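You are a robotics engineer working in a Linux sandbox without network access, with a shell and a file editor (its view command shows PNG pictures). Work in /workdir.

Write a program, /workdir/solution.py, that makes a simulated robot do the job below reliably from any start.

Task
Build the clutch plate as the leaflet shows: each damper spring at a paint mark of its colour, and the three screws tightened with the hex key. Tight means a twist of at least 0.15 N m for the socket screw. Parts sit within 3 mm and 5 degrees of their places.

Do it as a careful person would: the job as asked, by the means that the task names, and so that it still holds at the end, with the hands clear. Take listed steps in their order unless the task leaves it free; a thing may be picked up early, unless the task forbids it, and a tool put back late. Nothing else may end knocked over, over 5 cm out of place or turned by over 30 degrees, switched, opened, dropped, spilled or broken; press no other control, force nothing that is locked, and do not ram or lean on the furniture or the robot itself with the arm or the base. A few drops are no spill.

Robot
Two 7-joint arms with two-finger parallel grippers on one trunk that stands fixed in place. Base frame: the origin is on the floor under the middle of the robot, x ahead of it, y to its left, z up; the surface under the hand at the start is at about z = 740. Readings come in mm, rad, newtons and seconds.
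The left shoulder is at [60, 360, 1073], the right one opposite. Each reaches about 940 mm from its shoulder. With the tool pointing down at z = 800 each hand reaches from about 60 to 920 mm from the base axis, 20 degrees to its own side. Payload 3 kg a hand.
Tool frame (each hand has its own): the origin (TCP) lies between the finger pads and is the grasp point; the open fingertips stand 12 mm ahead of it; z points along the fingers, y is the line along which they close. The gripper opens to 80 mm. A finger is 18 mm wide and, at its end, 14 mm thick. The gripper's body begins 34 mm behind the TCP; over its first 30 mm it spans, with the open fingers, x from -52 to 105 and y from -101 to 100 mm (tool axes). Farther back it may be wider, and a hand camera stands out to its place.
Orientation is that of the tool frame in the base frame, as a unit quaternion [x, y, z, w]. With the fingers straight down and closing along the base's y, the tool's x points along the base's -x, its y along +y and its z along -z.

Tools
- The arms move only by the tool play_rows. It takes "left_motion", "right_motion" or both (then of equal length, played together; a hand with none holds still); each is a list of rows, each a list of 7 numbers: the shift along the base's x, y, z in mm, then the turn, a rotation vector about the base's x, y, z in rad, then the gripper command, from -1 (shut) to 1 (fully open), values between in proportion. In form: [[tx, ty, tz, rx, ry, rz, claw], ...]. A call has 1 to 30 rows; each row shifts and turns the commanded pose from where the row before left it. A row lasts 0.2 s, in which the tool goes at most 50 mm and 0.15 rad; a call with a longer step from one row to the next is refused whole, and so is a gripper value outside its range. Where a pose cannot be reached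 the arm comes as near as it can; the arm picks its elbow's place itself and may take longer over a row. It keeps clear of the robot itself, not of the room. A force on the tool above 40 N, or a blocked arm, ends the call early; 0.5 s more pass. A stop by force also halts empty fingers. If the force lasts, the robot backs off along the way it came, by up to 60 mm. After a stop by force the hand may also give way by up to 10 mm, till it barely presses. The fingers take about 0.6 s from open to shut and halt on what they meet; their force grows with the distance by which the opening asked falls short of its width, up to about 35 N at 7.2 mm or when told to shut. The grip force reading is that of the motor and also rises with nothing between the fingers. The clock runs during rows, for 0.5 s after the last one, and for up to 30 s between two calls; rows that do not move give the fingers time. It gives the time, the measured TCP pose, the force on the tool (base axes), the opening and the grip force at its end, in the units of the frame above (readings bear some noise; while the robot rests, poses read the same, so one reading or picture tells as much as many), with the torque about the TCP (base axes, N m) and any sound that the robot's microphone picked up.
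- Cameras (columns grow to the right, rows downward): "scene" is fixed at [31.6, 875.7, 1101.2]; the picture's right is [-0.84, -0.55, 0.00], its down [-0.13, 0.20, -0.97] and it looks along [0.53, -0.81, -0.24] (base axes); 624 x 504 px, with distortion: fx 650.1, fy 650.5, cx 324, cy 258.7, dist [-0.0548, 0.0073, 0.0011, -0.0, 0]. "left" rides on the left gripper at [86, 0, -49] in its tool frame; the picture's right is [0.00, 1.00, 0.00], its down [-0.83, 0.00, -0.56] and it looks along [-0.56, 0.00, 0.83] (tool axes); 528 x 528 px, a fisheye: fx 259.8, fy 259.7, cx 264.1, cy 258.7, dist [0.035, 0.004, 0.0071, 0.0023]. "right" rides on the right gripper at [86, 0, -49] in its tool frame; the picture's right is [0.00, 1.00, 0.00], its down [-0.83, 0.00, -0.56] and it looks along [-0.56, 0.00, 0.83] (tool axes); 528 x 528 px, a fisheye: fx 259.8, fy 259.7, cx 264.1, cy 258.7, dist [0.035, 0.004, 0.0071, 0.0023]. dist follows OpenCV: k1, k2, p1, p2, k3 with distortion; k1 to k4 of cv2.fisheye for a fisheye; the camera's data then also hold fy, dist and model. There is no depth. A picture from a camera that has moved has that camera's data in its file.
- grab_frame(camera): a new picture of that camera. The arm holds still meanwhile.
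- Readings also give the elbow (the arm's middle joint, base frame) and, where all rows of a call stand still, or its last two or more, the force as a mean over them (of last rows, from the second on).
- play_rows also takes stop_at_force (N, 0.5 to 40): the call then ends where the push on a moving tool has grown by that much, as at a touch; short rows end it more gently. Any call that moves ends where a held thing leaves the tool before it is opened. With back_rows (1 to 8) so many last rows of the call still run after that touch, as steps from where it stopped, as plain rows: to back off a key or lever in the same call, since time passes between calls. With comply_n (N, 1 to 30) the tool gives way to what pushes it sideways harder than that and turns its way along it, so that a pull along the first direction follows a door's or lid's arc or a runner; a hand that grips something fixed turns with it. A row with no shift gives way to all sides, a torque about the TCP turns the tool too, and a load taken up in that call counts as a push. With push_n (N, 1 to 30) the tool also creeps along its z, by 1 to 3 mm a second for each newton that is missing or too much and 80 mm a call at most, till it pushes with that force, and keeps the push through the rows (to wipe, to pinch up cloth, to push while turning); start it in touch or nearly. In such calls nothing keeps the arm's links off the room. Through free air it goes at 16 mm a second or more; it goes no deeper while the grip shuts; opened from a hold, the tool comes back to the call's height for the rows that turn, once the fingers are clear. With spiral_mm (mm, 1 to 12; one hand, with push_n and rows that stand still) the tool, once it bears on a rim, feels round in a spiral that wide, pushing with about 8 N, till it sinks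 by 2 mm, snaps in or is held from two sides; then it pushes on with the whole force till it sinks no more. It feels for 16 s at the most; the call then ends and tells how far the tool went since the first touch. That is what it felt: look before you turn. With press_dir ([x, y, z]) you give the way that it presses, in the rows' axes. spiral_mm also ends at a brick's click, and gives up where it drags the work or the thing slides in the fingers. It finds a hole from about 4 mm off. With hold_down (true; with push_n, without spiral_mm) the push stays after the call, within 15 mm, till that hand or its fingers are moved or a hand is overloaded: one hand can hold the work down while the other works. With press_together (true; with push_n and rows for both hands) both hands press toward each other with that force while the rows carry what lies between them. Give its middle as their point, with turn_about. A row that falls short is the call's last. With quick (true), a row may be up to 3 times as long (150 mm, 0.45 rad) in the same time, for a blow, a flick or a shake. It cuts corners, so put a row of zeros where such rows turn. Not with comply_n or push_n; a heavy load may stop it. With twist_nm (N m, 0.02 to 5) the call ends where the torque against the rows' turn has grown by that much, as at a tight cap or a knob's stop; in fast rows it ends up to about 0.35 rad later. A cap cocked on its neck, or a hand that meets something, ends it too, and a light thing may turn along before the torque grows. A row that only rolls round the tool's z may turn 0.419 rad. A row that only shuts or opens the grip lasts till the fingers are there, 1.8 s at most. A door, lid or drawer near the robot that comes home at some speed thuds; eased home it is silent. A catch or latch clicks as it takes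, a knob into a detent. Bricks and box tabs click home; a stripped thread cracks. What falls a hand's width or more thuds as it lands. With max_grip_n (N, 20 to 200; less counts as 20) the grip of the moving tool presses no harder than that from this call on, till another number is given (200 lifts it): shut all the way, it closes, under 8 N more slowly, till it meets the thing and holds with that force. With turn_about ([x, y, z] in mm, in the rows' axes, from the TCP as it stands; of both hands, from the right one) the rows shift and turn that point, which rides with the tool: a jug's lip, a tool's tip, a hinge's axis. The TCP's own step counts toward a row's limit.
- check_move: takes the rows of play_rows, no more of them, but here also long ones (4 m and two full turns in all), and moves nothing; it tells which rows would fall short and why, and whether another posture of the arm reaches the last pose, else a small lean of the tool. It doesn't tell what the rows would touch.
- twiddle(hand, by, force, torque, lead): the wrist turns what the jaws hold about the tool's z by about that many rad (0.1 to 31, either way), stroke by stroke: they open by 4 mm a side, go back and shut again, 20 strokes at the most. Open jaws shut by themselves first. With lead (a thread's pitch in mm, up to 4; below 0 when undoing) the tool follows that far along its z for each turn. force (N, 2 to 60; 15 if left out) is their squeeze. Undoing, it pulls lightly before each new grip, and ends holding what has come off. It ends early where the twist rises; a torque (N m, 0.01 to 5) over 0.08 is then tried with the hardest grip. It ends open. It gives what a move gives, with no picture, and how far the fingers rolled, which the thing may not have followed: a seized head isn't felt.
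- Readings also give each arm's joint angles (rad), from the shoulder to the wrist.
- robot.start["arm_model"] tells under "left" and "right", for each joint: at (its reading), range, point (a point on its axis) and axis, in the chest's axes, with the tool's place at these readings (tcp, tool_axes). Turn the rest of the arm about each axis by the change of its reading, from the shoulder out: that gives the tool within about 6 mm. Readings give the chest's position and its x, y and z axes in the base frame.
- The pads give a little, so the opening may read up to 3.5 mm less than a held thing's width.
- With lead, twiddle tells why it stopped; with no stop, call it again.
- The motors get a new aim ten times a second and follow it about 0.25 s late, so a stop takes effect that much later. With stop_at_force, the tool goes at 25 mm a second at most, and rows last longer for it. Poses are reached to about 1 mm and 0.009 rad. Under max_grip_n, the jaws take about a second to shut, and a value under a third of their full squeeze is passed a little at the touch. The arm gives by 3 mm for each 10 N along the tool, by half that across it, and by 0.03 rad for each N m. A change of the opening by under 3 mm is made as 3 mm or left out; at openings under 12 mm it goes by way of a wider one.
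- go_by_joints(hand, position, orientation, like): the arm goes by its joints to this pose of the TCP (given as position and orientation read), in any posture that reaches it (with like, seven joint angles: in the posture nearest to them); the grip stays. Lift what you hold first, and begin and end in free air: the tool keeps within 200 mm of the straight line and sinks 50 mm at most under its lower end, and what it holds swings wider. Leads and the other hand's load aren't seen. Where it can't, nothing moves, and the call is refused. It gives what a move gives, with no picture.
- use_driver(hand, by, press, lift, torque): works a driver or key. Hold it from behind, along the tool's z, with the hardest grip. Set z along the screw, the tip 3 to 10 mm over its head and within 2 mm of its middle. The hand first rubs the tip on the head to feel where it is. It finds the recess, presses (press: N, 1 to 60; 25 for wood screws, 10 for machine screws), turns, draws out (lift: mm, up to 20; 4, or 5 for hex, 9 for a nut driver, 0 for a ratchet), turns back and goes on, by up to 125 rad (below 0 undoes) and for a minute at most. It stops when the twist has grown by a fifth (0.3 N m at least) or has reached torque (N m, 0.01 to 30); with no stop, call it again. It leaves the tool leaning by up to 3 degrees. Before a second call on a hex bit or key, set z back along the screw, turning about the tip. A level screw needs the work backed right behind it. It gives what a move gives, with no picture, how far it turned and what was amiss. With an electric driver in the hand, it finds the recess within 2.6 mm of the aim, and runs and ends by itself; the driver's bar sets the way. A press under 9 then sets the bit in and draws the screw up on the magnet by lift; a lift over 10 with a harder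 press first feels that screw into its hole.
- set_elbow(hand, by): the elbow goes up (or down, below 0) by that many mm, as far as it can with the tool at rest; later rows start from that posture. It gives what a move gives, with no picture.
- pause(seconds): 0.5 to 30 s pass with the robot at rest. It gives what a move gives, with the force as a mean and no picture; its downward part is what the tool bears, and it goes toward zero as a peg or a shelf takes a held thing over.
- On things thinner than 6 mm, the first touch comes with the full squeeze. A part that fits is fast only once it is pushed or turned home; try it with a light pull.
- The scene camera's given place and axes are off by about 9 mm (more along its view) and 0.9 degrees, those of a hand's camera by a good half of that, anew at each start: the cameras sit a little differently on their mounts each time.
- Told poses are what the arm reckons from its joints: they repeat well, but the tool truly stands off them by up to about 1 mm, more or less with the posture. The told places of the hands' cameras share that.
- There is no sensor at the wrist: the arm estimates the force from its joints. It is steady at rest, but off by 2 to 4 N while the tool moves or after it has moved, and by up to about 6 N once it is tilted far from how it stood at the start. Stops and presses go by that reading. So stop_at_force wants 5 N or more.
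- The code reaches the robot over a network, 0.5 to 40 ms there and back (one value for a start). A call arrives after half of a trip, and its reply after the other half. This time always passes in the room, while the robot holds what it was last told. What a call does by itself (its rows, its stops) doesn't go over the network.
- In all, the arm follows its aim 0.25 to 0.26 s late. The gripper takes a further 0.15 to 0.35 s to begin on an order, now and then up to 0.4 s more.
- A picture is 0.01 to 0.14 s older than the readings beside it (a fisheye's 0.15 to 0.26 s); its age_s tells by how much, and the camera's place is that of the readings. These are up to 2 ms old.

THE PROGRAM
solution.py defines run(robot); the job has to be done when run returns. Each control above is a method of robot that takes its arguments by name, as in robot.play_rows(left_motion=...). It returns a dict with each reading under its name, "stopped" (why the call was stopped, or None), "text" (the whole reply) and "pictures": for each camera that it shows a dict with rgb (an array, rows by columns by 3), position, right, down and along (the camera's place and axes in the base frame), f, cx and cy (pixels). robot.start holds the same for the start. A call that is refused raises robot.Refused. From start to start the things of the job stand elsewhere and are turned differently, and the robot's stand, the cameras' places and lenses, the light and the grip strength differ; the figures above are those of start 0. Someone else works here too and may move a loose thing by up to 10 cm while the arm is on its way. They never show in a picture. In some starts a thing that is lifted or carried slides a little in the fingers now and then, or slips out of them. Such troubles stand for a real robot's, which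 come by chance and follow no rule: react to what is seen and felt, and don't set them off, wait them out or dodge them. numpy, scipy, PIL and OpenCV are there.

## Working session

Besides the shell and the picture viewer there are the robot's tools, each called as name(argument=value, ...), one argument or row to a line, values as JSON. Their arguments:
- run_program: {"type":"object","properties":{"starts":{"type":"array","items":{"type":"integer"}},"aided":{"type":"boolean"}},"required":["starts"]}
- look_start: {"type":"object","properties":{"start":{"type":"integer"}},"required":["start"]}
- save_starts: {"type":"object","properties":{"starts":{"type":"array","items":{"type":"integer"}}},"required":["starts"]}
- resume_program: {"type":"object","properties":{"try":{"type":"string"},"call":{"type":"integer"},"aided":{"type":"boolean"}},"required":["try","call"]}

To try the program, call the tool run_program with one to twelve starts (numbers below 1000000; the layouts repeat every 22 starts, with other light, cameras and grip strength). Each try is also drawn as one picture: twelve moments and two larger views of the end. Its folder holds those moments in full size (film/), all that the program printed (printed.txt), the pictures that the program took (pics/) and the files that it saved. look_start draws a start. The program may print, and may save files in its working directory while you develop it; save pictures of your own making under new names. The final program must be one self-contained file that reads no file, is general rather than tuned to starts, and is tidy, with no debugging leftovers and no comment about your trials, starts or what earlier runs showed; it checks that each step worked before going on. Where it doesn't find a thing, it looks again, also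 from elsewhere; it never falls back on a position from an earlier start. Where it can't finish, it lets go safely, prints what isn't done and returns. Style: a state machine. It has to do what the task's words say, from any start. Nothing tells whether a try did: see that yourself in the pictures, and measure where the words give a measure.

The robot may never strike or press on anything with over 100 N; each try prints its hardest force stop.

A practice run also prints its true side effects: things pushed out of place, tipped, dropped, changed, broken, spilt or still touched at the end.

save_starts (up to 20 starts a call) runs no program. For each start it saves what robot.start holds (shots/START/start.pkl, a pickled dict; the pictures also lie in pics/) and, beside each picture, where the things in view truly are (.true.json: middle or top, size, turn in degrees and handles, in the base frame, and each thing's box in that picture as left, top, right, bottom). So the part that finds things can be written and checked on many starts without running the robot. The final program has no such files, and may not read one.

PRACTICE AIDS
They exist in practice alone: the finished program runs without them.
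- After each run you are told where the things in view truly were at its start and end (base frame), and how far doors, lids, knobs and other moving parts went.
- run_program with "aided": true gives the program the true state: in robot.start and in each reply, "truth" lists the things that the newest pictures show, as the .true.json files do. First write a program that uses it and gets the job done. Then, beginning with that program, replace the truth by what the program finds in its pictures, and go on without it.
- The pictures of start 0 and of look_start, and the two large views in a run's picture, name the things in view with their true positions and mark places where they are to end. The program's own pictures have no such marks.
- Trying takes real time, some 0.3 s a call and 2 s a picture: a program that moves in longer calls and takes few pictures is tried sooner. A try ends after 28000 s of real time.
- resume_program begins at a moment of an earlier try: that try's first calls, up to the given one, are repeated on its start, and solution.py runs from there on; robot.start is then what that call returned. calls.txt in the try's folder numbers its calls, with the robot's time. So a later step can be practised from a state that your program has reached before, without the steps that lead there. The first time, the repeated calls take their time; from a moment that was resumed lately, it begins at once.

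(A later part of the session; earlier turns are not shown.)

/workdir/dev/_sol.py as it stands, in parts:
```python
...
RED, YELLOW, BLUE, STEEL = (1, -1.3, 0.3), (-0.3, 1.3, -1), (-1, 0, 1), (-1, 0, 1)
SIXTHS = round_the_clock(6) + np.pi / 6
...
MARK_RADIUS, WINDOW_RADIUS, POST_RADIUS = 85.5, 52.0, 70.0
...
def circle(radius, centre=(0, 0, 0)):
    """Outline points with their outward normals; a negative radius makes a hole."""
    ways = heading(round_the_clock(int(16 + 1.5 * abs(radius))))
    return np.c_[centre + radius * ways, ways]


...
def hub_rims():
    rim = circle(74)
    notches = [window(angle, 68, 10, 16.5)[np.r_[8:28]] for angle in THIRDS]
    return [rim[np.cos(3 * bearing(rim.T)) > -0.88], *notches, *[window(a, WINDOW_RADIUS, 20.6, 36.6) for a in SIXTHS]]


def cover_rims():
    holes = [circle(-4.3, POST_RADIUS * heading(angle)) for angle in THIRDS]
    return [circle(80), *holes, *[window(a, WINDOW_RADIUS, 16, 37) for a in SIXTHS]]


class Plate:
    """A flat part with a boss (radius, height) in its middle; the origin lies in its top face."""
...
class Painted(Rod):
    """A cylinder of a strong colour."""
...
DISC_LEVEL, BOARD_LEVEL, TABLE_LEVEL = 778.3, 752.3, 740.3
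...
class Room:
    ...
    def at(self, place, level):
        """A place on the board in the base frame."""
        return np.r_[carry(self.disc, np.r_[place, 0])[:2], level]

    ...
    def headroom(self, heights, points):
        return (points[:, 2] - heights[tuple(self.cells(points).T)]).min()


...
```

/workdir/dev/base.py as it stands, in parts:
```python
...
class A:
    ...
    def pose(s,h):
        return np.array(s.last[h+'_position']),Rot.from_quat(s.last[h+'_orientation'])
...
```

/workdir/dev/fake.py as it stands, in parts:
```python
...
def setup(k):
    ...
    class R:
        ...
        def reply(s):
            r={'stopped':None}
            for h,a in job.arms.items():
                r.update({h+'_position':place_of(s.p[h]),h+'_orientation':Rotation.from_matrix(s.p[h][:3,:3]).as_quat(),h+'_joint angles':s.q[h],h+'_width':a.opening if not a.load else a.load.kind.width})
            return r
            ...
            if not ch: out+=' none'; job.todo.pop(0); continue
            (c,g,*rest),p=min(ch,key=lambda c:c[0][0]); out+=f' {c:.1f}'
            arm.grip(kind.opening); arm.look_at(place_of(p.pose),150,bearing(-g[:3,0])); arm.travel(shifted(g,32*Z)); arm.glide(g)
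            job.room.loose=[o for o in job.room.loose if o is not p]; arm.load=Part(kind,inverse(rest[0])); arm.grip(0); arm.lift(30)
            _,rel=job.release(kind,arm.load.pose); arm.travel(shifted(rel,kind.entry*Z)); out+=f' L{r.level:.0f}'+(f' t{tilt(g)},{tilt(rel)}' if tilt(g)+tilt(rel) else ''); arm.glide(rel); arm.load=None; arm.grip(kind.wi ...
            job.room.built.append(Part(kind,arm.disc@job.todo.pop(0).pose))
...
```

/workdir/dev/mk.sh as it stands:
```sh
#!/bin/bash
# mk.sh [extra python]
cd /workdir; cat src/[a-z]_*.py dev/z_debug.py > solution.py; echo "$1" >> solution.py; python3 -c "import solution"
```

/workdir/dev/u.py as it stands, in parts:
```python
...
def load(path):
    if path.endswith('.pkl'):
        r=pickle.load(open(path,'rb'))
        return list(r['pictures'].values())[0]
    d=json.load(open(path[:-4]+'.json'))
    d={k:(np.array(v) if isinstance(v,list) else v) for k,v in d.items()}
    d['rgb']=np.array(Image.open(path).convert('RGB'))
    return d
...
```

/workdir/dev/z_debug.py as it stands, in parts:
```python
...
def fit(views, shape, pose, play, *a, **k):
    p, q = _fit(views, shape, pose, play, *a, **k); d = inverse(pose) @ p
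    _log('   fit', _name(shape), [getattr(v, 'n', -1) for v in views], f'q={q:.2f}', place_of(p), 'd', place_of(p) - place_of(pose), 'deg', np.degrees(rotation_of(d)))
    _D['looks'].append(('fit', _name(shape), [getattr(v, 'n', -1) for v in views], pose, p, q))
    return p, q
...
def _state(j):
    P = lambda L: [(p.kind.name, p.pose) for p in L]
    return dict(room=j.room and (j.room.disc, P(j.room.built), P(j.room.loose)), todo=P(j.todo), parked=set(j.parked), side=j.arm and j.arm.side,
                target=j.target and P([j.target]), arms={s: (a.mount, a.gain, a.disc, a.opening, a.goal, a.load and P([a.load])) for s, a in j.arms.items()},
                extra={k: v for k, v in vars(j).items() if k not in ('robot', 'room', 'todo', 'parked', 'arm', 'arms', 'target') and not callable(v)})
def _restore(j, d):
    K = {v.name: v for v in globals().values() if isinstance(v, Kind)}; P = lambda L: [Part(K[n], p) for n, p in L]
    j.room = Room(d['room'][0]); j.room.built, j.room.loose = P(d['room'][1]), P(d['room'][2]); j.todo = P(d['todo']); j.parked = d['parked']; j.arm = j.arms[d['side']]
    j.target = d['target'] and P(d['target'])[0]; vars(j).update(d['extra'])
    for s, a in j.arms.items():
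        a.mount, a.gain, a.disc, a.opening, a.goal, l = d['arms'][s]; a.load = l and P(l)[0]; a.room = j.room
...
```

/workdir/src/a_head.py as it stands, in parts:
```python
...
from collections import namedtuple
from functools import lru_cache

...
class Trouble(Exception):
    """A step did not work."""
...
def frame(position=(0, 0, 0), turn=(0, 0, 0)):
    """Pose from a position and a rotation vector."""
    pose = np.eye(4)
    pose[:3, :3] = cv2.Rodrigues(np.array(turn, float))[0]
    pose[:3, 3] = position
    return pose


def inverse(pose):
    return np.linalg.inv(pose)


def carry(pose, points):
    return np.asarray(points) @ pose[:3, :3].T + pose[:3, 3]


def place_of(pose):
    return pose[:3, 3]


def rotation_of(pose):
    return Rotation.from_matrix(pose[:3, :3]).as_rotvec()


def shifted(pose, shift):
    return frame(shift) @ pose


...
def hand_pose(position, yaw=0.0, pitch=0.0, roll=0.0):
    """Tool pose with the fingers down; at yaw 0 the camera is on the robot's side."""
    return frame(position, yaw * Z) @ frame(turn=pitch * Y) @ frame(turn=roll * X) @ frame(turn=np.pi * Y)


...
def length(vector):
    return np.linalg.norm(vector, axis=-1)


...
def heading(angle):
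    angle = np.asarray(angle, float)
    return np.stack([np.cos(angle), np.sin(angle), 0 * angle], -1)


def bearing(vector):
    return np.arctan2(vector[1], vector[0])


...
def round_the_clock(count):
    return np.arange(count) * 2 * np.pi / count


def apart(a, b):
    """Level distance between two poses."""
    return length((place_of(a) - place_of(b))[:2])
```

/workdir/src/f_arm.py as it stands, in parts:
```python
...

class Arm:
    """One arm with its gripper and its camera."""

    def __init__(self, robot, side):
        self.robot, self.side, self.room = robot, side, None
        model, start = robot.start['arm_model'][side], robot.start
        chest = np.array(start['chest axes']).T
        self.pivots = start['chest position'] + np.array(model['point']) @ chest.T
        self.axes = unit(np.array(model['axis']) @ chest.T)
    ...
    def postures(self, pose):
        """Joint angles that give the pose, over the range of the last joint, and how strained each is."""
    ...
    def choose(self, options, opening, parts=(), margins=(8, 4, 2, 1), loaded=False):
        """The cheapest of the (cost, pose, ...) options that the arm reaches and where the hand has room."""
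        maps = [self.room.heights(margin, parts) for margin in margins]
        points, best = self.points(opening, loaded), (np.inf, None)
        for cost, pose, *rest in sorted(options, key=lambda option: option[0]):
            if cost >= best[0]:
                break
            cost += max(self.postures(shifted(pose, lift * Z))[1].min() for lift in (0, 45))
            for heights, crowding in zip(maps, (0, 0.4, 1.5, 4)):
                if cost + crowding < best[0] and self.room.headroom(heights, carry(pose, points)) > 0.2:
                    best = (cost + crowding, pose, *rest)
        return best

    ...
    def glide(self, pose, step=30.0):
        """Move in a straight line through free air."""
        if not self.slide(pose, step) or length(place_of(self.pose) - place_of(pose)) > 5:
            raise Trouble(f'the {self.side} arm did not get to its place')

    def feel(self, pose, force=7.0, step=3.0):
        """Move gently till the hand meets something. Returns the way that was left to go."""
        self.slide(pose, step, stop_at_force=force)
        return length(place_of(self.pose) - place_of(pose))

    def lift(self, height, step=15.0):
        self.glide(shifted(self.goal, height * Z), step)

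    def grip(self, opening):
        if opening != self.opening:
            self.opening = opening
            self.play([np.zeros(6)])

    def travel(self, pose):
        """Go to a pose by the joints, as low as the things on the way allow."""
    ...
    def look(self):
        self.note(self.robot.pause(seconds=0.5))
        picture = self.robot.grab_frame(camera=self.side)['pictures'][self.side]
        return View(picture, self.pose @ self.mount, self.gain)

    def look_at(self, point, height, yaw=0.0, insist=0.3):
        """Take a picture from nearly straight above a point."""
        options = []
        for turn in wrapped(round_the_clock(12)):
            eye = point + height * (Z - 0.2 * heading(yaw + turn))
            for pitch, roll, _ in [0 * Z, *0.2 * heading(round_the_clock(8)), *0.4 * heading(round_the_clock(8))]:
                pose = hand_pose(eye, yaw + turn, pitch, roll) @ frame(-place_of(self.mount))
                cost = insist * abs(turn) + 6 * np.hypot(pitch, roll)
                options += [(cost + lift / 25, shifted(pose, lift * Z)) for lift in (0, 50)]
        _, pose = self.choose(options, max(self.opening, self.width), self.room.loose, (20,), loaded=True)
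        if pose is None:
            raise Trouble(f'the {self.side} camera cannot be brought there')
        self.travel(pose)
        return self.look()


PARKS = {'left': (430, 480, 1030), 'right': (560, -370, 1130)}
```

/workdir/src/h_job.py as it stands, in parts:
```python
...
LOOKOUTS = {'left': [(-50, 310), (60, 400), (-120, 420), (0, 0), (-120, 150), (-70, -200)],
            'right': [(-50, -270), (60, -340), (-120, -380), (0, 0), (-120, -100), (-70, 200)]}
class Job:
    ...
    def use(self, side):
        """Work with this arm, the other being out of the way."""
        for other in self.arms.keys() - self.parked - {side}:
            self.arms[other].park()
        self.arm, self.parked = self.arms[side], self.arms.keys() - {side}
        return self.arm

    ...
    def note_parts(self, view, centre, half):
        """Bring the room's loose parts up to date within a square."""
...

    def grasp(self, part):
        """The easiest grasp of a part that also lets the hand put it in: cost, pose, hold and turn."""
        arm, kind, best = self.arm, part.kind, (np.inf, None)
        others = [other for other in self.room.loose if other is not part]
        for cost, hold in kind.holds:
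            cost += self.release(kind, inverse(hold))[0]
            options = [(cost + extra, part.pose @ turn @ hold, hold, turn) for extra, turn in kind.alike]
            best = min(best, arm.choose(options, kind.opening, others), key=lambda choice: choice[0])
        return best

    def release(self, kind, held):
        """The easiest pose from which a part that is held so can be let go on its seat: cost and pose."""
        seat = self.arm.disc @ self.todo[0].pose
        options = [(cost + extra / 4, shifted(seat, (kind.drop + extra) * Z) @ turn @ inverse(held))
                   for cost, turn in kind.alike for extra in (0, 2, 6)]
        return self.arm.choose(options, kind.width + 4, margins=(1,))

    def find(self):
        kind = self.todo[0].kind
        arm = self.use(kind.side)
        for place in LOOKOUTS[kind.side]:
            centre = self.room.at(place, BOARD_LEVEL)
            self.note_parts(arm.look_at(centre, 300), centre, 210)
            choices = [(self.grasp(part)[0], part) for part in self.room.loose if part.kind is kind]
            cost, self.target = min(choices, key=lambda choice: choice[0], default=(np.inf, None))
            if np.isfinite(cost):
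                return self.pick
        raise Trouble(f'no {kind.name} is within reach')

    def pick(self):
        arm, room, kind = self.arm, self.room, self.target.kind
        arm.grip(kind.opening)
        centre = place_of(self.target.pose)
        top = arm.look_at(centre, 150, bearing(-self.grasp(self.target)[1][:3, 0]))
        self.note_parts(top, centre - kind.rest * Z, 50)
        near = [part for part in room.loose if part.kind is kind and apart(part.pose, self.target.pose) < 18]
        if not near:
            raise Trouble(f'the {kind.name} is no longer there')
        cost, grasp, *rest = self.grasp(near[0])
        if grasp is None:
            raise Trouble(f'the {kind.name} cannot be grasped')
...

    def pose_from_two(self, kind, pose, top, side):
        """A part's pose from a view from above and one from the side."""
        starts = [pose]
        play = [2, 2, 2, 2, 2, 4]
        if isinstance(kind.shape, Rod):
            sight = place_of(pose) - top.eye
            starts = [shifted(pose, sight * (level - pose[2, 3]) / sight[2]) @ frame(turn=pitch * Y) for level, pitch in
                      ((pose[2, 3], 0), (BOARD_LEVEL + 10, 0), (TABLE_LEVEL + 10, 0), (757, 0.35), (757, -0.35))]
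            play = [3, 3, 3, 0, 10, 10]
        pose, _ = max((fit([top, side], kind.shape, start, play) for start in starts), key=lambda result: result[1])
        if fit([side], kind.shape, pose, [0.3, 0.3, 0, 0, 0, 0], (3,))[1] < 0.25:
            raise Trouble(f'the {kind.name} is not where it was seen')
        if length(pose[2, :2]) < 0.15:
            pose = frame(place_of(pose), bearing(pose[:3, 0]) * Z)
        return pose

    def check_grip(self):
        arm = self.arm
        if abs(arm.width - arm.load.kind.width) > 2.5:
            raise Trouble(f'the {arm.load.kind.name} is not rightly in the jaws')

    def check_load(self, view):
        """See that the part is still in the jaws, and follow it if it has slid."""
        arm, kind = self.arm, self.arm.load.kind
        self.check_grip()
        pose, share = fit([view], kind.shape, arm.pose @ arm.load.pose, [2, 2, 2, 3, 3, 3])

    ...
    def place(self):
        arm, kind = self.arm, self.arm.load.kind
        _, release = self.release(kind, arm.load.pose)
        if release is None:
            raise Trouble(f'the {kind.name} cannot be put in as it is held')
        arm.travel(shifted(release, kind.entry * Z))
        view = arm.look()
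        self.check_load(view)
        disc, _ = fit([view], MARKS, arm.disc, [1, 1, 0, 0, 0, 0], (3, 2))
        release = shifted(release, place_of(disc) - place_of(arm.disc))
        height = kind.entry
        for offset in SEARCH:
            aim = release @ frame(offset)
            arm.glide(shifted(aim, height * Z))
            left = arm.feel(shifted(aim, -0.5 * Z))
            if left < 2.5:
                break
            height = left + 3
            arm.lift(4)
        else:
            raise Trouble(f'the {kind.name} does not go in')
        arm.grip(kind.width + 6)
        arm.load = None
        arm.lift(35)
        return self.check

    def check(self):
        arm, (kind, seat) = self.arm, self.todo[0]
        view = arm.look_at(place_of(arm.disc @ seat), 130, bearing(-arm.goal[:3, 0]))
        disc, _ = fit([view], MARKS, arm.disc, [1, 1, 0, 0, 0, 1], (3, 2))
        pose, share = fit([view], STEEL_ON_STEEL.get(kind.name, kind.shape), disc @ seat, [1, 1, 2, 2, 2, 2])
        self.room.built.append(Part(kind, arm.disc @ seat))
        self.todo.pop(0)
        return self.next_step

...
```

```bash
cd /workdir/src; cat > d_parts.py <<'E'
# ---------------------------------------------------------------- the parts and the leaflet's steps

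# rest: height of the origin over what the part lies on. alike: (cost, turn that leaves it the same).
# entry: lift from which it is lowered onto its seat. drop: least lift at which it is let go.
Kind = namedtuple('Kind', 'name shape side rest holds alike entry drop')
# A way to hold a part: the hand's pose in the part's frame, and the jaws before and in the grip.
Hold = namedtuple('Hold', 'cost pose opening width')
Part = namedtuple('Part', 'kind pose width', defaults=[0])


def spins(count):
    return [(0, frame(turn=angle * Z)) for angle in round_the_clock(count)]


def ring(name, thickness, tint):
    holds = [Hold(0, hand_pose((10.5 - thickness) * Z), 68, 57.1)]
    return Kind(name, Plate([circle(29), circle(-21.5)], thickness, tint, None), 'right', thickness, holds,
                spins(12), 30, 3)


def spring(name, tint):
    """Taken by its ends, a spring lies centred in the jaws; its sides are the second choice."""
    holds = [Hold(abs(offset) / 2, hand_pose((0, offset, 15), np.pi / 2), 48, 34.5) for offset in (0, -3, 3)]
    holds += [Hold(5 + abs(offset) / 6, hand_pose((offset, 0, 9)), 30, 18.5) for offset in (0, -6, 6)]
    alike = [(5 * abs(roll), frame(turn=yaw * Z) @ frame(turn=roll * X))
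             for yaw in (0, np.pi) for roll in (0, -0.12, 0.12, -0.24, 0.24)]
    return Kind(name, Painted(34, 19.4, tint), 'left', 10, holds, alike, 18, 5.5)


def boss_holds(height, width):
    return [Hold(0, hand_pose(height * Z, yaw), width + 14, width) for yaw in np.arange(4) * np.pi / 6]


WASHER = ring('friction washer', 3, RED)
BLUE_RING = ring('preload ring', 2, BLUE)
RED_SPRING, YELLOW_SPRING = spring('red spring', RED), spring('yellow spring', YELLOW)
HUB = Kind('hub', Plate(hub_rims(), 6, STEEL, 3, (21.5, 26)), 'left', 6, boss_holds(22, 43), spins(3), 48, 0)
COVER = Kind('cover', Plate(cover_rims(), 2.5, STEEL, 3, (26, 11.5)), 'right', 2.5, boss_holds(14, 51.9),
             spins(3), 34, 0)


def leaflet(colours):
    """The parts in their order with their seats; colours tells which spring each paint mark asks for."""
    springs = [Part(kind, frame(WINDOW_RADIUS * heading(angle) + 6 * Z, (angle + np.pi / 2) * Z))
               for kind in (RED_SPRING, YELLOW_SPRING) for angle, mark in zip(SIXTHS, colours) if mark is kind]
    return [Part(WASHER, frame(3 * Z)), Part(HUB, frame(9 * Z)), *springs,
            Part(WASHER, frame(12 * Z)), Part(BLUE_RING, frame(14 * Z)), Part(COVER, frame(16.5 * Z))]


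E
python3 - <<'E'
s=open('f_arm.py').read()
s=s.replace('''        """The cheapest of the (cost, pose, ...) options that the arm reaches and where the hand has room."""''','''        """The cheapest of the choices that the arm reaches and where the hand has room."""''')
s=s.replace('''(np.inf, None)
        for cost, pose, *rest in sorted(options, key=lambda option: option[0]):
            if cost >= best[0]:
                break
            cost += max(self.postures(shifted(pose, lift * Z))[1].min() for lift in (0, 45))
            for heights, crowding in zip(maps, (0, 0.4, 1.5, 4)):
                if cost + crowding < best[0] and self.room.headroom(heights, carry(pose, points)) > 0.2:
                    best = (cost + crowding, pose, *rest)
''','''NO_CHOICE
        for choice in sorted(options, key=cost_of):
            if choice.cost >= best.cost:
                break
            cost = choice.cost + max(self.postures(shifted(choice.pose, lift * Z))[1].min() for lift in (0, 45))
            for heights, crowding in zip(maps, (0, 0.4, 1.5, 4)):
                if cost + crowding < best.cost and self.room.headroom(heights, carry(choice.pose, points)) > 0.2:
                    best = choice._replace(cost=cost + crowding)
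''')
s=s.replace("options += [(cost + lift / 25,","options += [Choice(cost + lift / 25,")
s=s.replace("_, pose = self.choose(options, max(self.opening, self.width), self.room.loose, (20,), loaded=True)","pose = self.choose(options, max(self.opening, self.width), self.room.loose, (20,), loaded=True).pose")
s=s.replace('''class Arm:''','''PARKS = {'left': (430, 480, 1030), 'right': (560, -370, 1130)}
Choice = namedtuple('Choice', 'cost pose hold part', defaults=[None] * 3)
NO_CHOICE = Choice(np.inf)


def cost_of(choice):
    return choice.cost


class Arm:''',1)
s=s[:s.rindex("PARKS = {")]
open('f_arm.py','w').write(s)
s=open('h_job.py').read()
a=s.index('    def grasp('); b=s.index('    def pose_from_two(')
s=s[:a]+'''    def grasp(self, part):
        """The easiest grasp of a part that also lets the hand put it in."""
        kind, best = part.kind, NO_CHOICE
        others = [other for other in self.room.loose if apart(other.pose, part.pose) > 9]
        for hold in kind.holds:
            if hold.cost < best.cost:
                cost = hold.cost + self.release(Part(kind, inverse(hold.pose), hold.width)).cost
                options = [Choice(cost + extra, part.pose @ turn @ hold.pose, hold, part) for extra, turn in kind.alike]
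                best = min(best, self.arm.choose(options, hold.opening, others), key=cost_of)
        return best

    def release(self, load):
        """The easiest pose from which a load can be let go on its seat."""
        kind, seat = load.kind, self.arm.disc @ self.todo[0].pose
        options = [Choice(cost + extra / 4, shifted(seat, (kind.drop + extra) * Z) @ turn @ inverse(load.pose))
                   for cost, turn in kind.alike for extra in (0, 2, 6)]
        return self.arm.choose(options, load.width + 4, margins=(1,))

    def take_aim(self, parts):
        """Settle on the easiest grasp of any of these parts."""
        self.target = min(map(self.grasp, parts), key=cost_of, default=NO_CHOICE)
        if self.target is NO_CHOICE:
            raise Trouble(f'no {self.todo[0].kind.name} can be grasped there')
        return self.target

    def find(self):
        kind = self.todo[0].kind
        arm = self.use(kind.side)
        for place in LOOKOUTS[kind.side]:
            centre = self.room.at(place, BOARD_LEVEL)
            self.note_parts(arm.look_at(centre, 300), centre, 210)
            with suppress(Trouble):
                self.take_aim([part for part in self.room.loose if part.kind is kind])
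                return self.pick
        raise Trouble(f'no {kind.name} is within reach')

    def pick(self):
        arm, room, (kind, pose, _) = self.arm, self.room, self.target.part
        top = arm.look_at(place_of(pose), 150, bearing(-self.target.pose[:3, 0]))
        self.note_parts(top, place_of(pose) - kind.rest * Z, 50)
        near = [part for part in room.loose if part.kind is kind and apart(part.pose, pose) < 18]
        grasp = self.take_aim([Part(kind, fit([top], kind.shape, part.pose, [4, 4, 0, 0, 0, 10])[0]) for part in near])
        arm.grip(grasp.hold.opening)
        arm.travel(shifted(grasp.pose, 32 * Z))
        grasp = self.take_aim([Part(kind, self.pose_from_two(kind, grasp.part.pose, top, arm.look()))])
        self.close_on(grasp)
        arm.lift(30)
        self.check_load(arm.look())
        return self.place

    def close_on(self, grasp):
        arm, (kind, pose, _), hold = self.arm, grasp.part, grasp.hold
        arm.grip(hold.opening)
        if length(rotation_of(grasp.pose @ inverse(arm.goal))) > 0.5:
            arm.travel(shifted(grasp.pose, 32 * Z))
        arm.glide(shifted(grasp.pose, 22 * Z))
        if arm.feel(grasp.pose, 9, 5) > 2.5:
            raise Trouble(f'the fingers met something on their way to the {kind.name}')
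        arm.grip(0)
        held = inverse(arm.pose) @ grasp.pose @ inverse(hold.pose)
        held[1, 3] = 0
        if isinstance(kind.shape, Rod):
            held[:3, :3] = hold.pose[:3, :3].T
        arm.load = Part(kind, held, hold.width)
        self.room.loose = [part for part in self.room.loose if apart(part.pose, pose) > 9]
        self.check_grip()

'''+s[b:]
s=s.replace("arm.width - arm.load.kind.width","arm.width - arm.load.width").replace("_, release = self.release(kind, arm.load.pose)","release = self.release(arm.load).pose").replace("arm.grip(kind.width + 6)","arm.grip(arm.load.width + 6)").replace("arm, (kind, seat) =","arm, (kind, seat, _) =")
open('h_job.py','w').write(s)
s=open('a_head.py').read()
s=s.replace("from functools","from contextlib import suppress\nfrom functools")
open('a_head.py','w').write(s)
s=open('../dev/z_debug.py').read()
s=s.replace("[(p.kind.name, p.pose) for p in L]","[(p.kind.name, p.pose, p.width) for p in L]").replace("[Part(K[n], p) for n, p in L]","[Part(K[n], p, w) for n, p, w in L]").replace("target=j.target and P([j.target]), ","").replace("j.target = d['target'] and P(d['target'])[0]; ","")
open('../dev/z_debug.py','w').write(s)
s=open('../dev/fake.py').read()
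s=s.replace("a.load.kind.width","a.load.width").replace("(c,g,*rest),p=min(ch,key=lambda c:c[0][0])","(c,g,hold,_),p=min(ch,key=lambda c:c[0][0])").replace("kind.opening","hold.opening").replace("Part(kind,inverse(rest[0]))","Part(kind,inverse(hold.pose),hold.width)").replace("_,rel=job.release(kind,arm.load.pose)","rel=job.release(arm.load).pose").replace("kind.width+6","hold.width+6")
open('../dev/fake.py','w').write(s)
E
cd ../dev; python3 fake.py 14 2; ./mk.sh
```

```text
14 | fric 0.1 L860 | hub 0.1 L880 | red  0.1 L840 | red  0.1 L840 | red  7.8 L860 t0,14 | yell 0.1 L840 | yell 0.2 L860 | yell 0.2 L860 | fric 1.6 L860 | prel 1.6 L860 | cove 0.1 L860 [] 6
2 | fric 0.1 L860 | hub 0.2 L880 | red  1.9 L840 t0,14 | red  0.1 L840 | red  5.6 L880 t14,14 | yell 0.1 L840 | yell 0.1 L860 | yell 1.9 L860 t0,14 | fric 1.6 L860 | prel 1.6 L860 | cove 0.1 L860 [] 7
```

run_program(
  starts=[0,1,2,7,14,19,21,16],
  aided=true,
)

```text
start 0: the program ran to its end; ended at 438 s after 359 calls; force stops 0; side effects: none; picture: runs/012_start0/film.png
truly, at the start (base frame, mm): splined hub middle [607.0, 332.0, 768.0], turned -90.0 degrees; damper cover middle [611.0, -266.0, 759.0], turned -179.0 degrees; friction washer middle [473.0, -120.0, 761.0], turned -90.0 degrees; friction washer middle [473.0, -270.0, 761.0], turned -90.0 degrees; blue preload ring middle [473.0, -195.0, 761.0], turned -90.0 degrees; red damper spring middle [560.0, 445.0, 762.0], turned -109.0 degrees; yellow damper spring middle [421.0, 405.0, 762.0], turned -90.0 degrees; red damper spring middle [472.0, 310.0, 762.0], turned -180.0 degrees; yellow damper spring middle [421.0, 337.0, 762.0], turned -90.0 degrees; red damper spring middle [483.0, 269.0, 762.0], turned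 -90.0 degrees; yellow damper spring middle [421.0, 269.0, 762.0], turned -90.0 degrees; socket screw middle [359.0, -36.0, 750.0], turned 148.0 degrees; socket screw middle [405.0, -158.0, 763.0], turned -90.0 degrees; socket screw middle [357.0, -198.0, 750.0], turned -165.0 degrees; long hex key middle [403.0, -280.0, 810.0], turned -90.0 degrees; clutch plate leaflet middle [836.0, 15.0, 873.0], turned -94.0 degrees
truly, at the end (base frame, mm): splined hub middle [547.0, 70.0, 797.0], turned 150.0 degrees; damper cover middle [547.0, 70.0, 799.0], turned -90.0 degrees; friction washer middle [547.0, 71.0, 788.0], turned -90.0 degrees; blue preload ring middle [547.0, 70.0, 791.0], turned 180.0 degrees; red damper spring middle [592.0, 96.0, 784.0], turned -60.0 degrees; yellow damper spring middle [502.0, 44.0, 784.0], turned -60.0 degrees; red damper spring middle [502.0, 96.0, 784.0], turned -120.0 degrees; yellow damper spring middle [592.0, 44.0, 784.0], turned -120.0 degrees; red damper spring middle [547.0, 18.0, 784.0], turned 0.0 degrees; yellow damper spring middle [547.0, 123.0, 784.0], turned -180.0 degrees; socket screw middle [359.0, -36.0, 750.0], turned 148.0 degrees; socket screw middle [405.0, -158.0, 763.0], turned -90.0 degrees; socket screw middle [357.0, -198.0, 750.0], turned -165.0 degrees; long hex key middle [403.0, -282.0, 810.0], turned -35.0 degrees
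t=438 real=1016 ['212:no yellow spring can be grasped there']

start 1: the program ran to its end; ended at 471 s after 398 calls; force stops 3, the hardest at 46 N; side effects: none; picture: runs/012_start1/film.png
truly, at the start (base frame, mm): splined hub middle [515.0, 295.0, 768.0], turned 149.0 degrees; damper cover middle [507.0, -338.0, 759.0], turned -90.0 degrees; friction washer middle [373.0, -270.0, 761.0], turned -90.0 degrees; friction washer middle [373.0, -420.0, 761.0], turned -90.0 degrees; blue preload ring middle [373.0, -345.0, 761.0], turned -90.0 degrees; red damper spring middle [364.0, 219.0, 762.0], turned -13.0 degrees; yellow damper spring middle [313.0, 293.0, 762.0], turned 134.0 degrees; red damper spring middle [383.0, 187.0, 762.0], turned -90.0 degrees; yellow damper spring middle [321.0, 187.0, 762.0], turned -90.0 degrees; red damper spring middle [500.0, 150.0, 762.0], turned -157.0 degrees; yellow damper spring middle [321.0, 119.0, 762.0], turned -90.0 degrees; socket screw middle [305.0, -260.0, 763.0], turned -90.0 degrees; socket screw middle [252.0, -313.0, 746.0], turned -57.0 degrees; socket screw middle [305.0, -356.0, 763.0], turned -90.0 degrees; clutch plate leaflet middle [745.0, -94.0, 873.0], turned -86.0 degrees; lined clutch disc middle [447.0, -80.0, 788.0], turned -90.0 degrees
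truly, at the end (base frame, mm): splined hub middle [447.0, -80.0, 797.0], turned 30.0 degrees; damper cover middle [448.0, -80.0, 799.0], turned 150.0 degrees; friction washer middle [447.0, -80.0, 788.0], turned 178.0 degrees; blue preload ring middle [447.0, -80.0, 791.0], turned 0.0 degrees; red damper spring middle [402.0, -54.0, 784.0], turned -120.0 degrees; yellow damper spring middle [492.0, -106.0, 784.0], turned 60.0 degrees; red damper spring middle [447.0, -132.0, 784.0], turned 0.0 degrees; yellow damper spring middle [402.0, -107.0, 784.0], turned -60.0 degrees; red damper spring middle [492.0, -54.0, 784.0], turned 121.0 degrees; yellow damper spring middle [447.0, -28.0, 784.0], turned -179.0 degrees; socket screw middle [305.0, -260.0, 763.0], turned -90.0 degrees; socket screw middle [252.0, -313.0, 746.0], turned -57.0 degrees; socket screw middle [305.0, -356.0, 763.0], turned -90.0 degrees; folded red t-shirt middle [573.0, 693.0, 769.0], turned -89.0 degrees; folded red t-shirt middle [580.0, 696.0, 749.0], turned -91.0 degrees; long hex key middle [302.0, -432.0, 810.0], turned -39.0 degrees
t=471 real=1273 ['290:the right arm met something on its way', '298:the right arm met something on its way', '308:the friction washer is not where it was seen']

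start 2: the program ran to its end; ended at 466 s after 376 calls; force stops 0; side effects: none; picture: runs/012_start2/film.png
truly, at the start (base frame, mm): splined hub middle [794.0, 338.0, 768.0], turned -76.0 degrees; damper cover middle [807.0, -288.0, 759.0], turned -90.0 degrees; friction washer middle [673.0, -220.0, 761.0], turned -90.0 degrees; friction washer middle [673.0, -370.0, 761.0], turned -90.0 degrees; blue preload ring middle [673.0, -295.0, 761.0], turned -90.0 degrees; red damper spring middle [662.0, 347.0, 762.0], turned 120.0 degrees; yellow damper spring middle [661.0, 285.0, 762.0], turned -72.0 degrees; red damper spring middle [683.0, 237.0, 762.0], turned -90.0 degrees; yellow damper spring middle [588.0, 220.0, 762.0], turned 111.0 degrees; red damper spring middle [683.0, 169.0, 762.0], turned -90.0 degrees; yellow damper spring middle [621.0, 169.0, 762.0], turned -90.0 degrees; socket screw middle [605.0, -210.0, 763.0], turned -90.0 degrees; socket screw middle [605.0, -258.0, 763.0], turned -90.0 degrees; socket screw middle [552.0, -286.0, 746.0], turned -124.0 degrees; long hex key middle [603.0, -380.0, 810.0], turned -90.0 degrees; lined clutch disc middle [747.0, -30.0, 788.0], turned -90.0 degrees
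truly, at the end (base frame, mm): splined hub middle [747.0, -30.0, 797.0], turned -90.0 degrees; damper cover middle [784.0, -137.0, 792.0], turned -176.0 degrees; friction washer middle [747.0, -29.0, 788.0], turned -145.0 degrees; blue preload ring middle [747.0, -30.0, 791.0], turned -121.0 degrees; red damper spring middle [702.0, -5.0, 784.0], turned 60.0 degrees; yellow damper spring middle [747.0, 22.0, 784.0], turned 180.0 degrees; red damper spring middle [747.0, -82.0, 784.0], turned 1.0 degrees; yellow damper spring middle [792.0, -55.0, 784.0], turned -120.0 degrees; red damper spring middle [792.0, -4.0, 784.0], turned -59.0 degrees; yellow damper spring middle [702.0, -56.0, 784.0], turned 121.0 degrees; socket screw middle [605.0, -210.0, 763.0], turned -90.0 degrees; socket screw middle [605.0, -258.0, 763.0], turned -90.0 degrees; socket screw middle [552.0, -286.0, 746.0], turned -124.0 degrees; lined clutch disc middle [747.0, -30.0, 788.0], turned -90.0 degrees; clutch job board middle [735.0, -30.0, 761.0], turned -90.0 degrees; clutch plate leaflet middle [1023.0, 23.0, 873.0], turned -91.0 degrees
Not done: cover
t=466 real=1044 ['26:the paint marks are not in sight', '38:the paint marks are not in sight', '50:the paint marks are not in sight', '376:the right arm met something on its way']

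start 7: the program ran to its end; ended at 385 s after 312 calls; force stops 5, the hardest at 55 N; side effects: clutch key is still touched; picture: runs/012_start7/film.png
truly, at the start (base frame, mm): splined hub middle [609.0, 405.0, 768.0], turned -93.0 degrees; damper cover middle [610.0, -269.0, 759.0], turned 94.0 degrees; friction washer middle [423.0, -120.0, 761.0], turned -90.0 degrees; friction washer middle [423.0, -270.0, 761.0], turned -90.0 degrees; blue preload ring middle [423.0, -195.0, 761.0], turned -90.0 degrees; red damper spring middle [460.0, 437.0, 762.0], turned -126.0 degrees; yellow damper spring middle [339.0, 389.0, 762.0], turned -31.0 degrees; red damper spring middle [500.0, 288.0, 762.0], turned -54.0 degrees; yellow damper spring middle [326.0, 316.0, 762.0], turned 159.0 degrees; red damper spring middle [433.0, 269.0, 762.0], turned -90.0 degrees; yellow damper spring middle [371.0, 269.0, 762.0], turned -90.0 degrees; socket screw middle [318.0, -88.0, 750.0], turned 166.0 degrees; socket screw middle [355.0, -158.0, 763.0], turned -90.0 degrees; socket screw middle [300.0, -251.0, 746.0], turned 59.0 degrees; lined clutch disc middle [497.0, 70.0, 788.0], turned -90.0 degrees; clutch job board middle [485.0, 70.0, 761.0], turned -90.0 degrees
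truly, at the end (base frame, mm): splined hub middle [497.0, 69.0, 797.0], turned -90.0 degrees; damper cover middle [610.0, -269.0, 759.0], turned 94.0 degrees; friction washer middle [423.0, -270.0, 761.0], turned -90.0 degrees; blue preload ring middle [423.0, -195.0, 761.0], turned -90.0 degrees; red damper spring middle [543.0, 96.0, 784.0], turned 120.0 degrees; yellow damper spring middle [451.0, 44.0, 784.0], turned 120.0 degrees; red damper spring middle [497.0, 17.0, 784.0], turned -180.0 degrees; yellow damper spring middle [543.0, 44.0, 784.0], turned -120.0 degrees; red damper spring middle [452.0, 96.0, 784.0], turned -120.0 degrees; yellow damper spring middle [497.0, 122.0, 784.0], turned 0.0 degrees; socket screw middle [318.0, -88.0, 750.0], turned 166.0 degrees; socket screw middle [355.0, -158.0, 763.0], turned -90.0 degrees; socket screw middle [300.0, -251.0, 746.0], turned 59.0 degrees; long hex key middle [352.0, -283.0, 810.0], turned -80.0 degrees; clutch job board middle [485.0, 70.0, 761.0], turned -90.0 degrees; lined clutch disc middle [497.0, 70.0, 788.0], turned -90.0 degrees
Not done: friction washer, preload ring, cover
t=385 real=824 ['102:the red spring is not where it was seen', '283:the right arm met something on its way', '291:the right arm met something on its way', '296:the right arm met something on its way', '304:the right arm met something on its way', '312:the right arm met something on its way']

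start 14: the program ran to its end; ended at 442 s after 360 calls; force stops 0; side effects: clutch key is still touched; picture: runs/012_start14/film.png
truly, at the start (base frame, mm): splined hub middle [607.0, 232.0, 768.0], turned -90.0 degrees; damper cover middle [621.0, -354.0, 759.0], turned -167.0 degrees; friction washer middle [473.0, -220.0, 761.0], turned -90.0 degrees; friction washer middle [473.0, -370.0, 761.0], turned -90.0 degrees; blue preload ring middle [473.0, -295.0, 761.0], turned -90.0 degrees; red damper spring middle [466.0, 354.0, 762.0], turned 154.0 degrees; yellow damper spring middle [412.0, 366.0, 762.0], turned 22.0 degrees; red damper spring middle [444.0, 264.0, 762.0], turned 173.0 degrees; yellow damper spring middle [385.0, 215.0, 762.0], turned 172.0 degrees; red damper spring middle [483.0, 169.0, 762.0], turned -90.0 degrees; yellow damper spring middle [421.0, 169.0, 762.0], turned -90.0 degrees; socket screw middle [405.0, -210.0, 763.0], turned -90.0 degrees; socket screw middle [405.0, -258.0, 763.0], turned -90.0 degrees; socket screw middle [368.0, -321.0, 750.0], turned -162.0 degrees; lined clutch disc middle [547.0, -30.0, 788.0], turned -90.0 degrees; long hex key middle [403.0, -380.0, 810.0], turned -90.0 degrees
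truly, at the end (base frame, mm): splined hub middle [547.0, -30.0, 797.0], turned -90.0 degrees; damper cover middle [621.0, -354.0, 759.0], turned -167.0 degrees; friction washer middle [548.0, -30.0, 788.0], turned -148.0 degrees; blue preload ring middle [473.0, -295.0, 761.0], turned -90.0 degrees; red damper spring middle [592.0, -4.0, 784.0], turned 120.0 degrees; yellow damper spring middle [593.0, -56.0, 784.0], turned 60.0 degrees; red damper spring middle [502.0, -4.0, 784.0], turned 60.0 degrees; yellow damper spring middle [502.0, -56.0, 784.0], turned -60.0 degrees; red damper spring middle [547.0, -82.0, 784.0], turned 0.0 degrees; yellow damper spring middle [547.0, 22.0, 784.0], turned 0.0 degrees; socket screw middle [405.0, -210.0, 763.0], turned -90.0 degrees; socket screw middle [405.0, -258.0, 763.0], turned -90.0 degrees; socket screw middle [368.0, -321.0, 750.0], turned -162.0 degrees; long hex key middle [403.0, -384.0, 810.0], turned -87.0 degrees; clutch job board middle [535.0, -30.0, 761.0], turned -90.0 degrees; lined clutch disc middle [547.0, -30.0, 788.0], turned -90.0 degrees
CRASH ion.py", line 623, in lift
    self.glide(shifted(self.goal, height * Z), step)
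    ~~~~~~~~~~^^^^^^^^^^^^^^^^^^^^^^^^^^^^^^^^^^^^^^
  File "solution.py", line 615, in glide
    raise Trouble(f'the {self.side} arm did not get to its place')
<run_path>.Trouble: the right arm did not get to its place

t=442 real=986 ['99:the left arm did not get to its place', '119:the left arm met something on its way', '130:the red spring is not where it was seen', '318:the friction washer is not where it was seen', '359:the right arm did not get to its place']

start 19: the program ran to its end; ended at 137 s after 119 calls; force stops 0; side effects: clutch hub is still touched; picture: runs/012_start19/film.png
truly, at the start (base frame, mm): splined hub middle [643.0, 363.0, 768.0], turned 130.0 degrees; damper cover middle [622.0, -327.0, 759.0], turned -172.0 degrees; friction washer middle [473.0, -170.0, 761.0], turned -90.0 degrees; friction washer middle [473.0, -320.0, 761.0], turned -90.0 degrees; blue preload ring middle [473.0, -245.0, 761.0], turned -90.0 degrees; red damper spring middle [469.0, 433.0, 757.0], turned 86.0 degrees; yellow damper spring middle [377.0, 435.0, 750.0], turned 27.0 degrees; red damper spring middle [493.0, 321.0, 762.0], turned -172.0 degrees; yellow damper spring middle [378.0, 324.0, 762.0], turned 95.0 degrees; red damper spring middle [483.0, 219.0, 762.0], turned -90.0 degrees; yellow damper spring middle [385.0, 261.0, 762.0], turned 89.0 degrees; socket screw middle [405.0, -160.0, 763.0], turned -90.0 degrees; socket screw middle [367.0, -207.0, 750.0], turned 161.0 degrees; socket screw middle [405.0, -256.0, 763.0], turned -90.0 degrees; lined clutch disc middle [547.0, 20.0, 788.0], turned -90.0 degrees; long hex key middle [403.0, -330.0, 810.0], turned -90.0 degrees
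truly, at the end (base frame, mm): splined hub middle [546.0, 20.0, 811.0], turned -100.0 degrees; damper cover middle [622.0, -326.0, 759.0], turned -172.0 degrees; friction washer middle [547.0, 21.0, 779.0], turned -29.0 degrees; friction washer middle [473.0, -320.0, 761.0], turned -90.0 degrees; blue preload ring middle [473.0, -245.0, 761.0], turned -90.0 degrees; red damper spring middle [468.0, 433.0, 757.0], turned 83.0 degrees; yellow damper spring middle [377.0, 435.0, 750.0], turned 27.0 degrees; red damper spring middle [492.0, 321.0, 762.0], turned -172.0 degrees; yellow damper spring middle [376.0, 324.0, 762.0], turned 95.0 degrees; red damper spring middle [482.0, 219.0, 762.0], turned -90.0 degrees; yellow damper spring middle [384.0, 261.0, 762.0], turned 89.0 degrees; socket screw middle [405.0, -160.0, 763.0], turned -90.0 degrees; socket screw middle [367.0, -207.0, 750.0], turned 161.0 degrees; socket screw middle [405.0, -256.0, 763.0], turned -90.0 degrees; lined clutch disc middle [546.0, 20.0, 788.0], turned -90.0 degrees; clutch job board middle [534.0, 21.0, 761.0], turned -90.0 degrees
Not done: hub, red spring, red spring, red spring, yellow spring, yellow spring, yellow spring, friction washer, preload ring, cover
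t=137 real=512 ['119:the hub does not go in']

start 21: the program ran to its end; ended at 347 s after 279 calls; force stops 0; side effects: none; picture: runs/012_start21/film.png
truly, at the start (base frame, mm): splined hub middle [631.0, 325.0, 768.0], turned 154.0 degrees; damper cover middle [617.0, -344.0, 759.0], turned 92.0 degrees; friction washer middle [473.0, -220.0, 761.0], turned -90.0 degrees; friction washer middle [473.0, -370.0, 761.0], turned -90.0 degrees; blue preload ring middle [473.0, -295.0, 761.0], turned -90.0 degrees; red damper spring middle [470.0, 266.0, 762.0], turned 4.0 degrees; yellow damper spring middle [363.0, 289.0, 757.0], turned 179.0 degrees; red damper spring middle [483.0, 237.0, 762.0], turned -89.0 degrees; yellow damper spring middle [394.0, 219.0, 762.0], turned 142.0 degrees; red damper spring middle [596.0, 158.0, 762.0], turned -73.0 degrees; yellow damper spring middle [421.0, 169.0, 762.0], turned -90.0 degrees; socket screw middle [358.0, -211.0, 750.0], turned -159.0 degrees; socket screw middle [405.0, -258.0, 763.0], turned -90.0 degrees; socket screw middle [405.0, -306.0, 763.0], turned -90.0 degrees; long hex key middle [403.0, -380.0, 810.0], turned -90.0 degrees; lined clutch disc middle [547.0, -30.0, 788.0], turned -90.0 degrees
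truly, at the end (base frame, mm): splined hub middle [547.0, -30.0, 797.0], turned 30.0 degrees; damper cover middle [617.0, -344.0, 759.0], turned 92.0 degrees; friction washer middle [473.0, -370.0, 761.0], turned -90.0 degrees; blue preload ring middle [473.0, -295.0, 761.0], turned -90.0 degrees; red damper spring middle [502.0, -4.0, 790.0], turned 60.0 degrees; yellow damper spring middle [363.0, 289.0, 757.0], turned 179.0 degrees; red damper spring middle [547.0, -82.0, 784.0], turned 0.0 degrees; yellow damper spring middle [547.0, 22.0, 784.0], turned -179.0 degrees; red damper spring middle [592.0, -4.0, 784.0], turned -60.0 degrees; yellow damper spring middle [502.0, -56.0, 784.0], turned -60.0 degrees; socket screw middle [358.0, -211.0, 750.0], turned -159.0 degrees; socket screw middle [405.0, -258.0, 763.0], turned -90.0 degrees; socket screw middle [405.0, -306.0, 763.0], turned -90.0 degrees; long hex key middle [403.0, -380.0, 810.0], turned -90.0 degrees; lined clutch disc middle [547.0, -30.0, 788.0], turned -90.0 degrees; clutch job board middle [535.0, -30.0, 761.0], turned -90.0 degrees
Not done: yellow spring, friction washer, preload ring, cover
t=347 real=725 ['239:no yellow spring can be grasped there', '249:no yellow spring can be grasped there', '259:no yellow spring can be grasped there', '269:no yellow spring can be grasped there', '279:no yellow spring can be grasped there']

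start 16: the program ran to its end; ended at 468 s after 404 calls; force stops 0; side effects: clutch cover is still touched; picture: runs/012_start16/film.png
truly, at the start (base frame, mm): splined hub middle [662.0, 334.0, 768.0], turned -82.0 degrees; damper cover middle [607.0, -238.0, 759.0], turned -90.0 degrees; friction washer middle [473.0, -170.0, 761.0], turned -90.0 degrees; friction washer middle [473.0, -320.0, 761.0], turned -90.0 degrees; blue preload ring middle [473.0, -245.0, 761.0], turned -90.0 degrees; red damper spring middle [440.0, 338.0, 762.0], turned -131.0 degrees; yellow damper spring middle [354.0, 371.0, 750.0], turned 139.0 degrees; red damper spring middle [542.0, 314.0, 762.0], turned 106.0 degrees; yellow damper spring middle [380.0, 268.0, 762.0], turned -5.0 degrees; red damper spring middle [483.0, 219.0, 762.0], turned -90.0 degrees; yellow damper spring middle [421.0, 219.0, 762.0], turned -90.0 degrees; socket screw middle [405.0, -160.0, 763.0], turned -90.0 degrees; socket screw middle [353.0, -186.0, 746.0], turned 152.0 degrees; socket screw middle [366.0, -246.0, 746.0], turned 180.0 degrees; clutch plate leaflet middle [814.0, -92.0, 873.0], turned -91.0 degrees; lined clutch disc middle [547.0, 20.0, 788.0], turned -90.0 degrees
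truly, at the end (base frame, mm): splined hub middle [547.0, 20.0, 797.0], turned -90.0 degrees; damper cover middle [548.0, 21.0, 808.0], turned 30.0 degrees; friction washer middle [547.0, 20.0, 788.0], turned 27.0 degrees; blue preload ring middle [547.0, 20.0, 791.0], turned -1.0 degrees; red damper spring middle [547.0, -32.0, 784.0], turned 180.0 degrees; yellow damper spring middle [592.0, -6.0, 784.0], turned -120.0 degrees; red damper spring middle [593.0, 46.0, 790.0], turned -57.0 degrees; yellow damper spring middle [502.0, -6.0, 784.0], turned 120.0 degrees; red damper spring middle [502.0, 46.0, 784.0], turned 60.0 degrees; yellow damper spring middle [547.0, 72.0, 784.0], turned 180.0 degrees; socket screw middle [405.0, -160.0, 763.0], turned -90.0 degrees; socket screw middle [353.0, -186.0, 746.0], turned 152.0 degrees; socket screw middle [366.0, -246.0, 746.0], turned 180.0 degrees; lined clutch disc middle [547.0, 20.0, 788.0], turned -90.0 degrees; clutch job board middle [535.0, 20.0, 761.0], turned -90.0 degrees; clutch plate leaflet middle [814.0, -92.0, 873.0], turned -91.0 degrees
Not done: cover
t=468 real=1300 ['98:the red spring is not where it was seen', '344:the cover is not where it was seen', '404:the cover does not go in']
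```

```bash
cd /workdir/runs; grep -h '   ! ' 012_*/log.txt | cut -c13-230 | sed 's/row [0-9]*/row N/' | sort | uniq -c | sort -rn | head -20; echo; awk '$1>=60 && $1<=119' 012_start19/log.txt | grep -v '   !' | cut -c1-170 | head -40
```

```text
     48    ! play_rows None ["left joints allow a turn about the tool's z of: [4.887, -2.094]"]
     43    ! play_rows None ["right joints allow a turn about the tool's z of: [5.061, -1.745]"]
     22    ! play_rows None ["left joints allow a turn about the tool's z of: [4.712, -2.443]"]
     19    ! play_rows None ["left joints allow a turn about the tool's z of: [3.316, -3.665]"]
     18    ! play_rows None ["left joints allow a turn about the tool's z of: [1.571, -5.76]"]
     18    ! pause None ['stops so far: 3, the hardest at 46 N']
     17    ! go_by_joints None ['stops so far: 3, the hardest at 46 N']
     16    ! play_rows None ["right joints allow a turn about the tool's z of: [5.236, -1.745]"]
     16    ! play_rows None ["left joints allow a turn about the tool's z of: [3.316, -3.84]"]
     16    ! play_rows None ["left joints allow a turn about the tool's z of: [2.443, -4.538]"]
     14    ! play_rows None ["left joints allow a turn about the tool's z of: [4.538, -2.618]"]
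     14    ! play_rows None ["left joints allow a turn about the tool's z of: [2.094, -4.712]"]
     13    ! play_rows None ["left joints allow a turn about the tool's z of: [4.363, -2.618]"]
     13    ! play_rows None ["left joints allow a turn about the tool's z of: [1.745, -5.585]"]
     12    ! play_rows stopped in row N (left hand): the force on the tool changed by as much as was asked; the c ["left joints allow a turn about the tool's z of: [4.887, -2.094]"]
     12    ! play_rows None ["right joints allow a turn about the tool's z of: [2.967, -3.84]"]
     12    ! play_rows None ["left joints allow a turn about the tool's z of: [4.538, -2.443]"]
     11    ! play_rows stopped in row N (right hand): the force on the tool changed by as much as was asked; the  ["right joints allow a turn about the tool's z of: [5.061, -1.745]"]
     11    ! play_rows None ["left joints allow a turn about the tool's z of: [3.316, -3.491]"]
     10    ! play_rows None ["left joints allow a turn about the tool's z of: [1.745, -5.411]"]

  60   72.1   travel left [ 520.5  324.1 1008. ] yaw 0 tilt 0 [ 0.1 -0.2  0.   2.4  0.   0.9  0.1]
  62   73.1   look left [ 520.1  324.4 1007.7] w 80.0 
  62   73.1    spot hub [(0.77, [642.0, 364.0])]
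  62   73.1    spot red spring [(0.72, [492.0, 322.0]), (0.72, [468.0, 432.0]), (0.71, [482.0, 218.0])]
  62   73.1    spot yellow spring [(0.76, [378.0, 322.0]), (0.76, [378.0, 430.0]), (0.75, [384.0, 260.0])]
  62   73.1 STATE pick hub 10
  63   77.8   travel left [596.8 333.7 864. ] yaw -140 tilt 0 [ 0.   0.3  0.   2.3 -0.   0.6 -2.4]
  65   78.8   look left [596.3 334.2 863.8] w 80.0 
  65   78.8    spot hub [(0.81, [642.0, 364.0])]
  65   78.8    spot red spring []
  65   78.8    spot yellow spring []
  65   78.8    fit hub [65] q=0.51 [642.5 364.3 758.3] d [0.3 0.2 0. ] deg [ 0.   0.  -0.5]
  66   80.0   grip left 57 -> 57.0
  67   81.8   travel left [642.5 364.3 812.3] yaw -140 tilt 0 [-0.   0.5  0.   2.1 -0.   0.5 -2.4]
  69   82.8   look left [642.2 363.9 812.1] w 57.0 
  69   82.8    fit hub [65, 69] q=0.52 [642.8 364.5 758.1] d [ 0.2  0.2 -0.2] deg [0.6 0.3 0. ]
  69   82.8    fit hub [69] q=0.68 [642.8 364.5 758.1] d [ 0.1  0.  -0. ] deg [0. 0. 0.]
  69   82.8   grip left 57 -> 57.0
  71   85.2   feel [642.8 364.5 780.1] off [-0.1 -0.4  0.4] F [1.1, -0.1, 0.0] w 57.0
  72   87.6   grip left 0 -> 42.6
  75   90.3   look left [643.3 364.2 810.1] w 42.6 truth-load [ 1.7 -0.3 12.1] y122.0 t0
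  75   90.3    fit hub [75] q=0.26 [645.  365.3 790.3] d [1.7 1.1 2.4] deg [-0.   0.1 -0.8]
  75   90.3 STATE place hub 10
  78   97.4   travel left [547.1  21.5 857.5] yaw 0 tilt 0 [ 0.6  0.4 -0.   2.1  0.   0.6  0.6]
  80   98.4   look left [547.1  21.3 857.3] w 42.6 truth-load [-2.  -1.3 11.9] y-97.0 t0
  80   98.4    fit hub [80] q=0.19 [545.7  21.8 837.5] d [-1.3  0.5  2.4] deg [-0.   1.4 -0.5]
  80   98.4    fit MARKS [80] q=0.33 [546.8  21.7 778.3] d [-0.3  0.3  0. ] deg [0. 0. 0.]
  82  103.0   feel [546.9  21.7 809. ] off [ 1.6 -0.4  9.4] F [1.4, -0.3, -5.9] w 42.6
  85  105.7   feel [546.9  22.5 809. ] off [ 1.2 -1.1 10.2] F [4.2, -1.8, -6.6] w 42.6
  88  108.4   feel [547.7  21.7 809. ] off [-0.6 -0.2 11.4] F [4.3, -0.8, -8.3] w 42.3
  91  111.1   feel [546.9  20.9 809. ] off [ 0.3  0.7 10.6] F [5.1, 0.5, -8.3] w 42.3
  94  113.7   feel [546.1  21.7 809. ] off [ 0.9 -0.  12.9] F [2.9, 2.3, -7.7] w 42.3
  97  116.7   feel [545.4  21.7 809. ] off [ 1.7 -0.1  9.9] F [4.7, 1.0, -7.9] w 42.3
 100  119.3   feel [545.8  22.8 809. ] off [ 1.1 -1.1 11.5] F [2.5, 0.1, -9.0] w 42.3
 103  122.3   feel [546.9  23.2 809. ] off [ 0.7 -1.1  9.6] F [3.7, -0.7, -7.2] w 42.3
 106  124.9   feel [547.9  22.8 809. ] off [-0.6 -0.7  9.6] F [3.2, -1.5, -6.8] w 42.3
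 109  127.6   feel [548.4  21.7 809. ] off [-0.4  0.6  9.6] F [0.0, -2.0, -5.4] w 42.3
 112  130.3   feel [547.9  20.7 809. ] off [0.2 1.3 9.4] F [1.3, 1.1, -5.2] w 42.3
 115  133.1   feel [546.9  20.2 809. ] off [0.6 1.2 9.6] F [1.0, 4.2, -6.7] w 42.3
 118  135.8   feel [545.8  20.7 809. ] off [1.5 0.6 9.6] F [2.5, 3.6, -6.4] w 42.3
```

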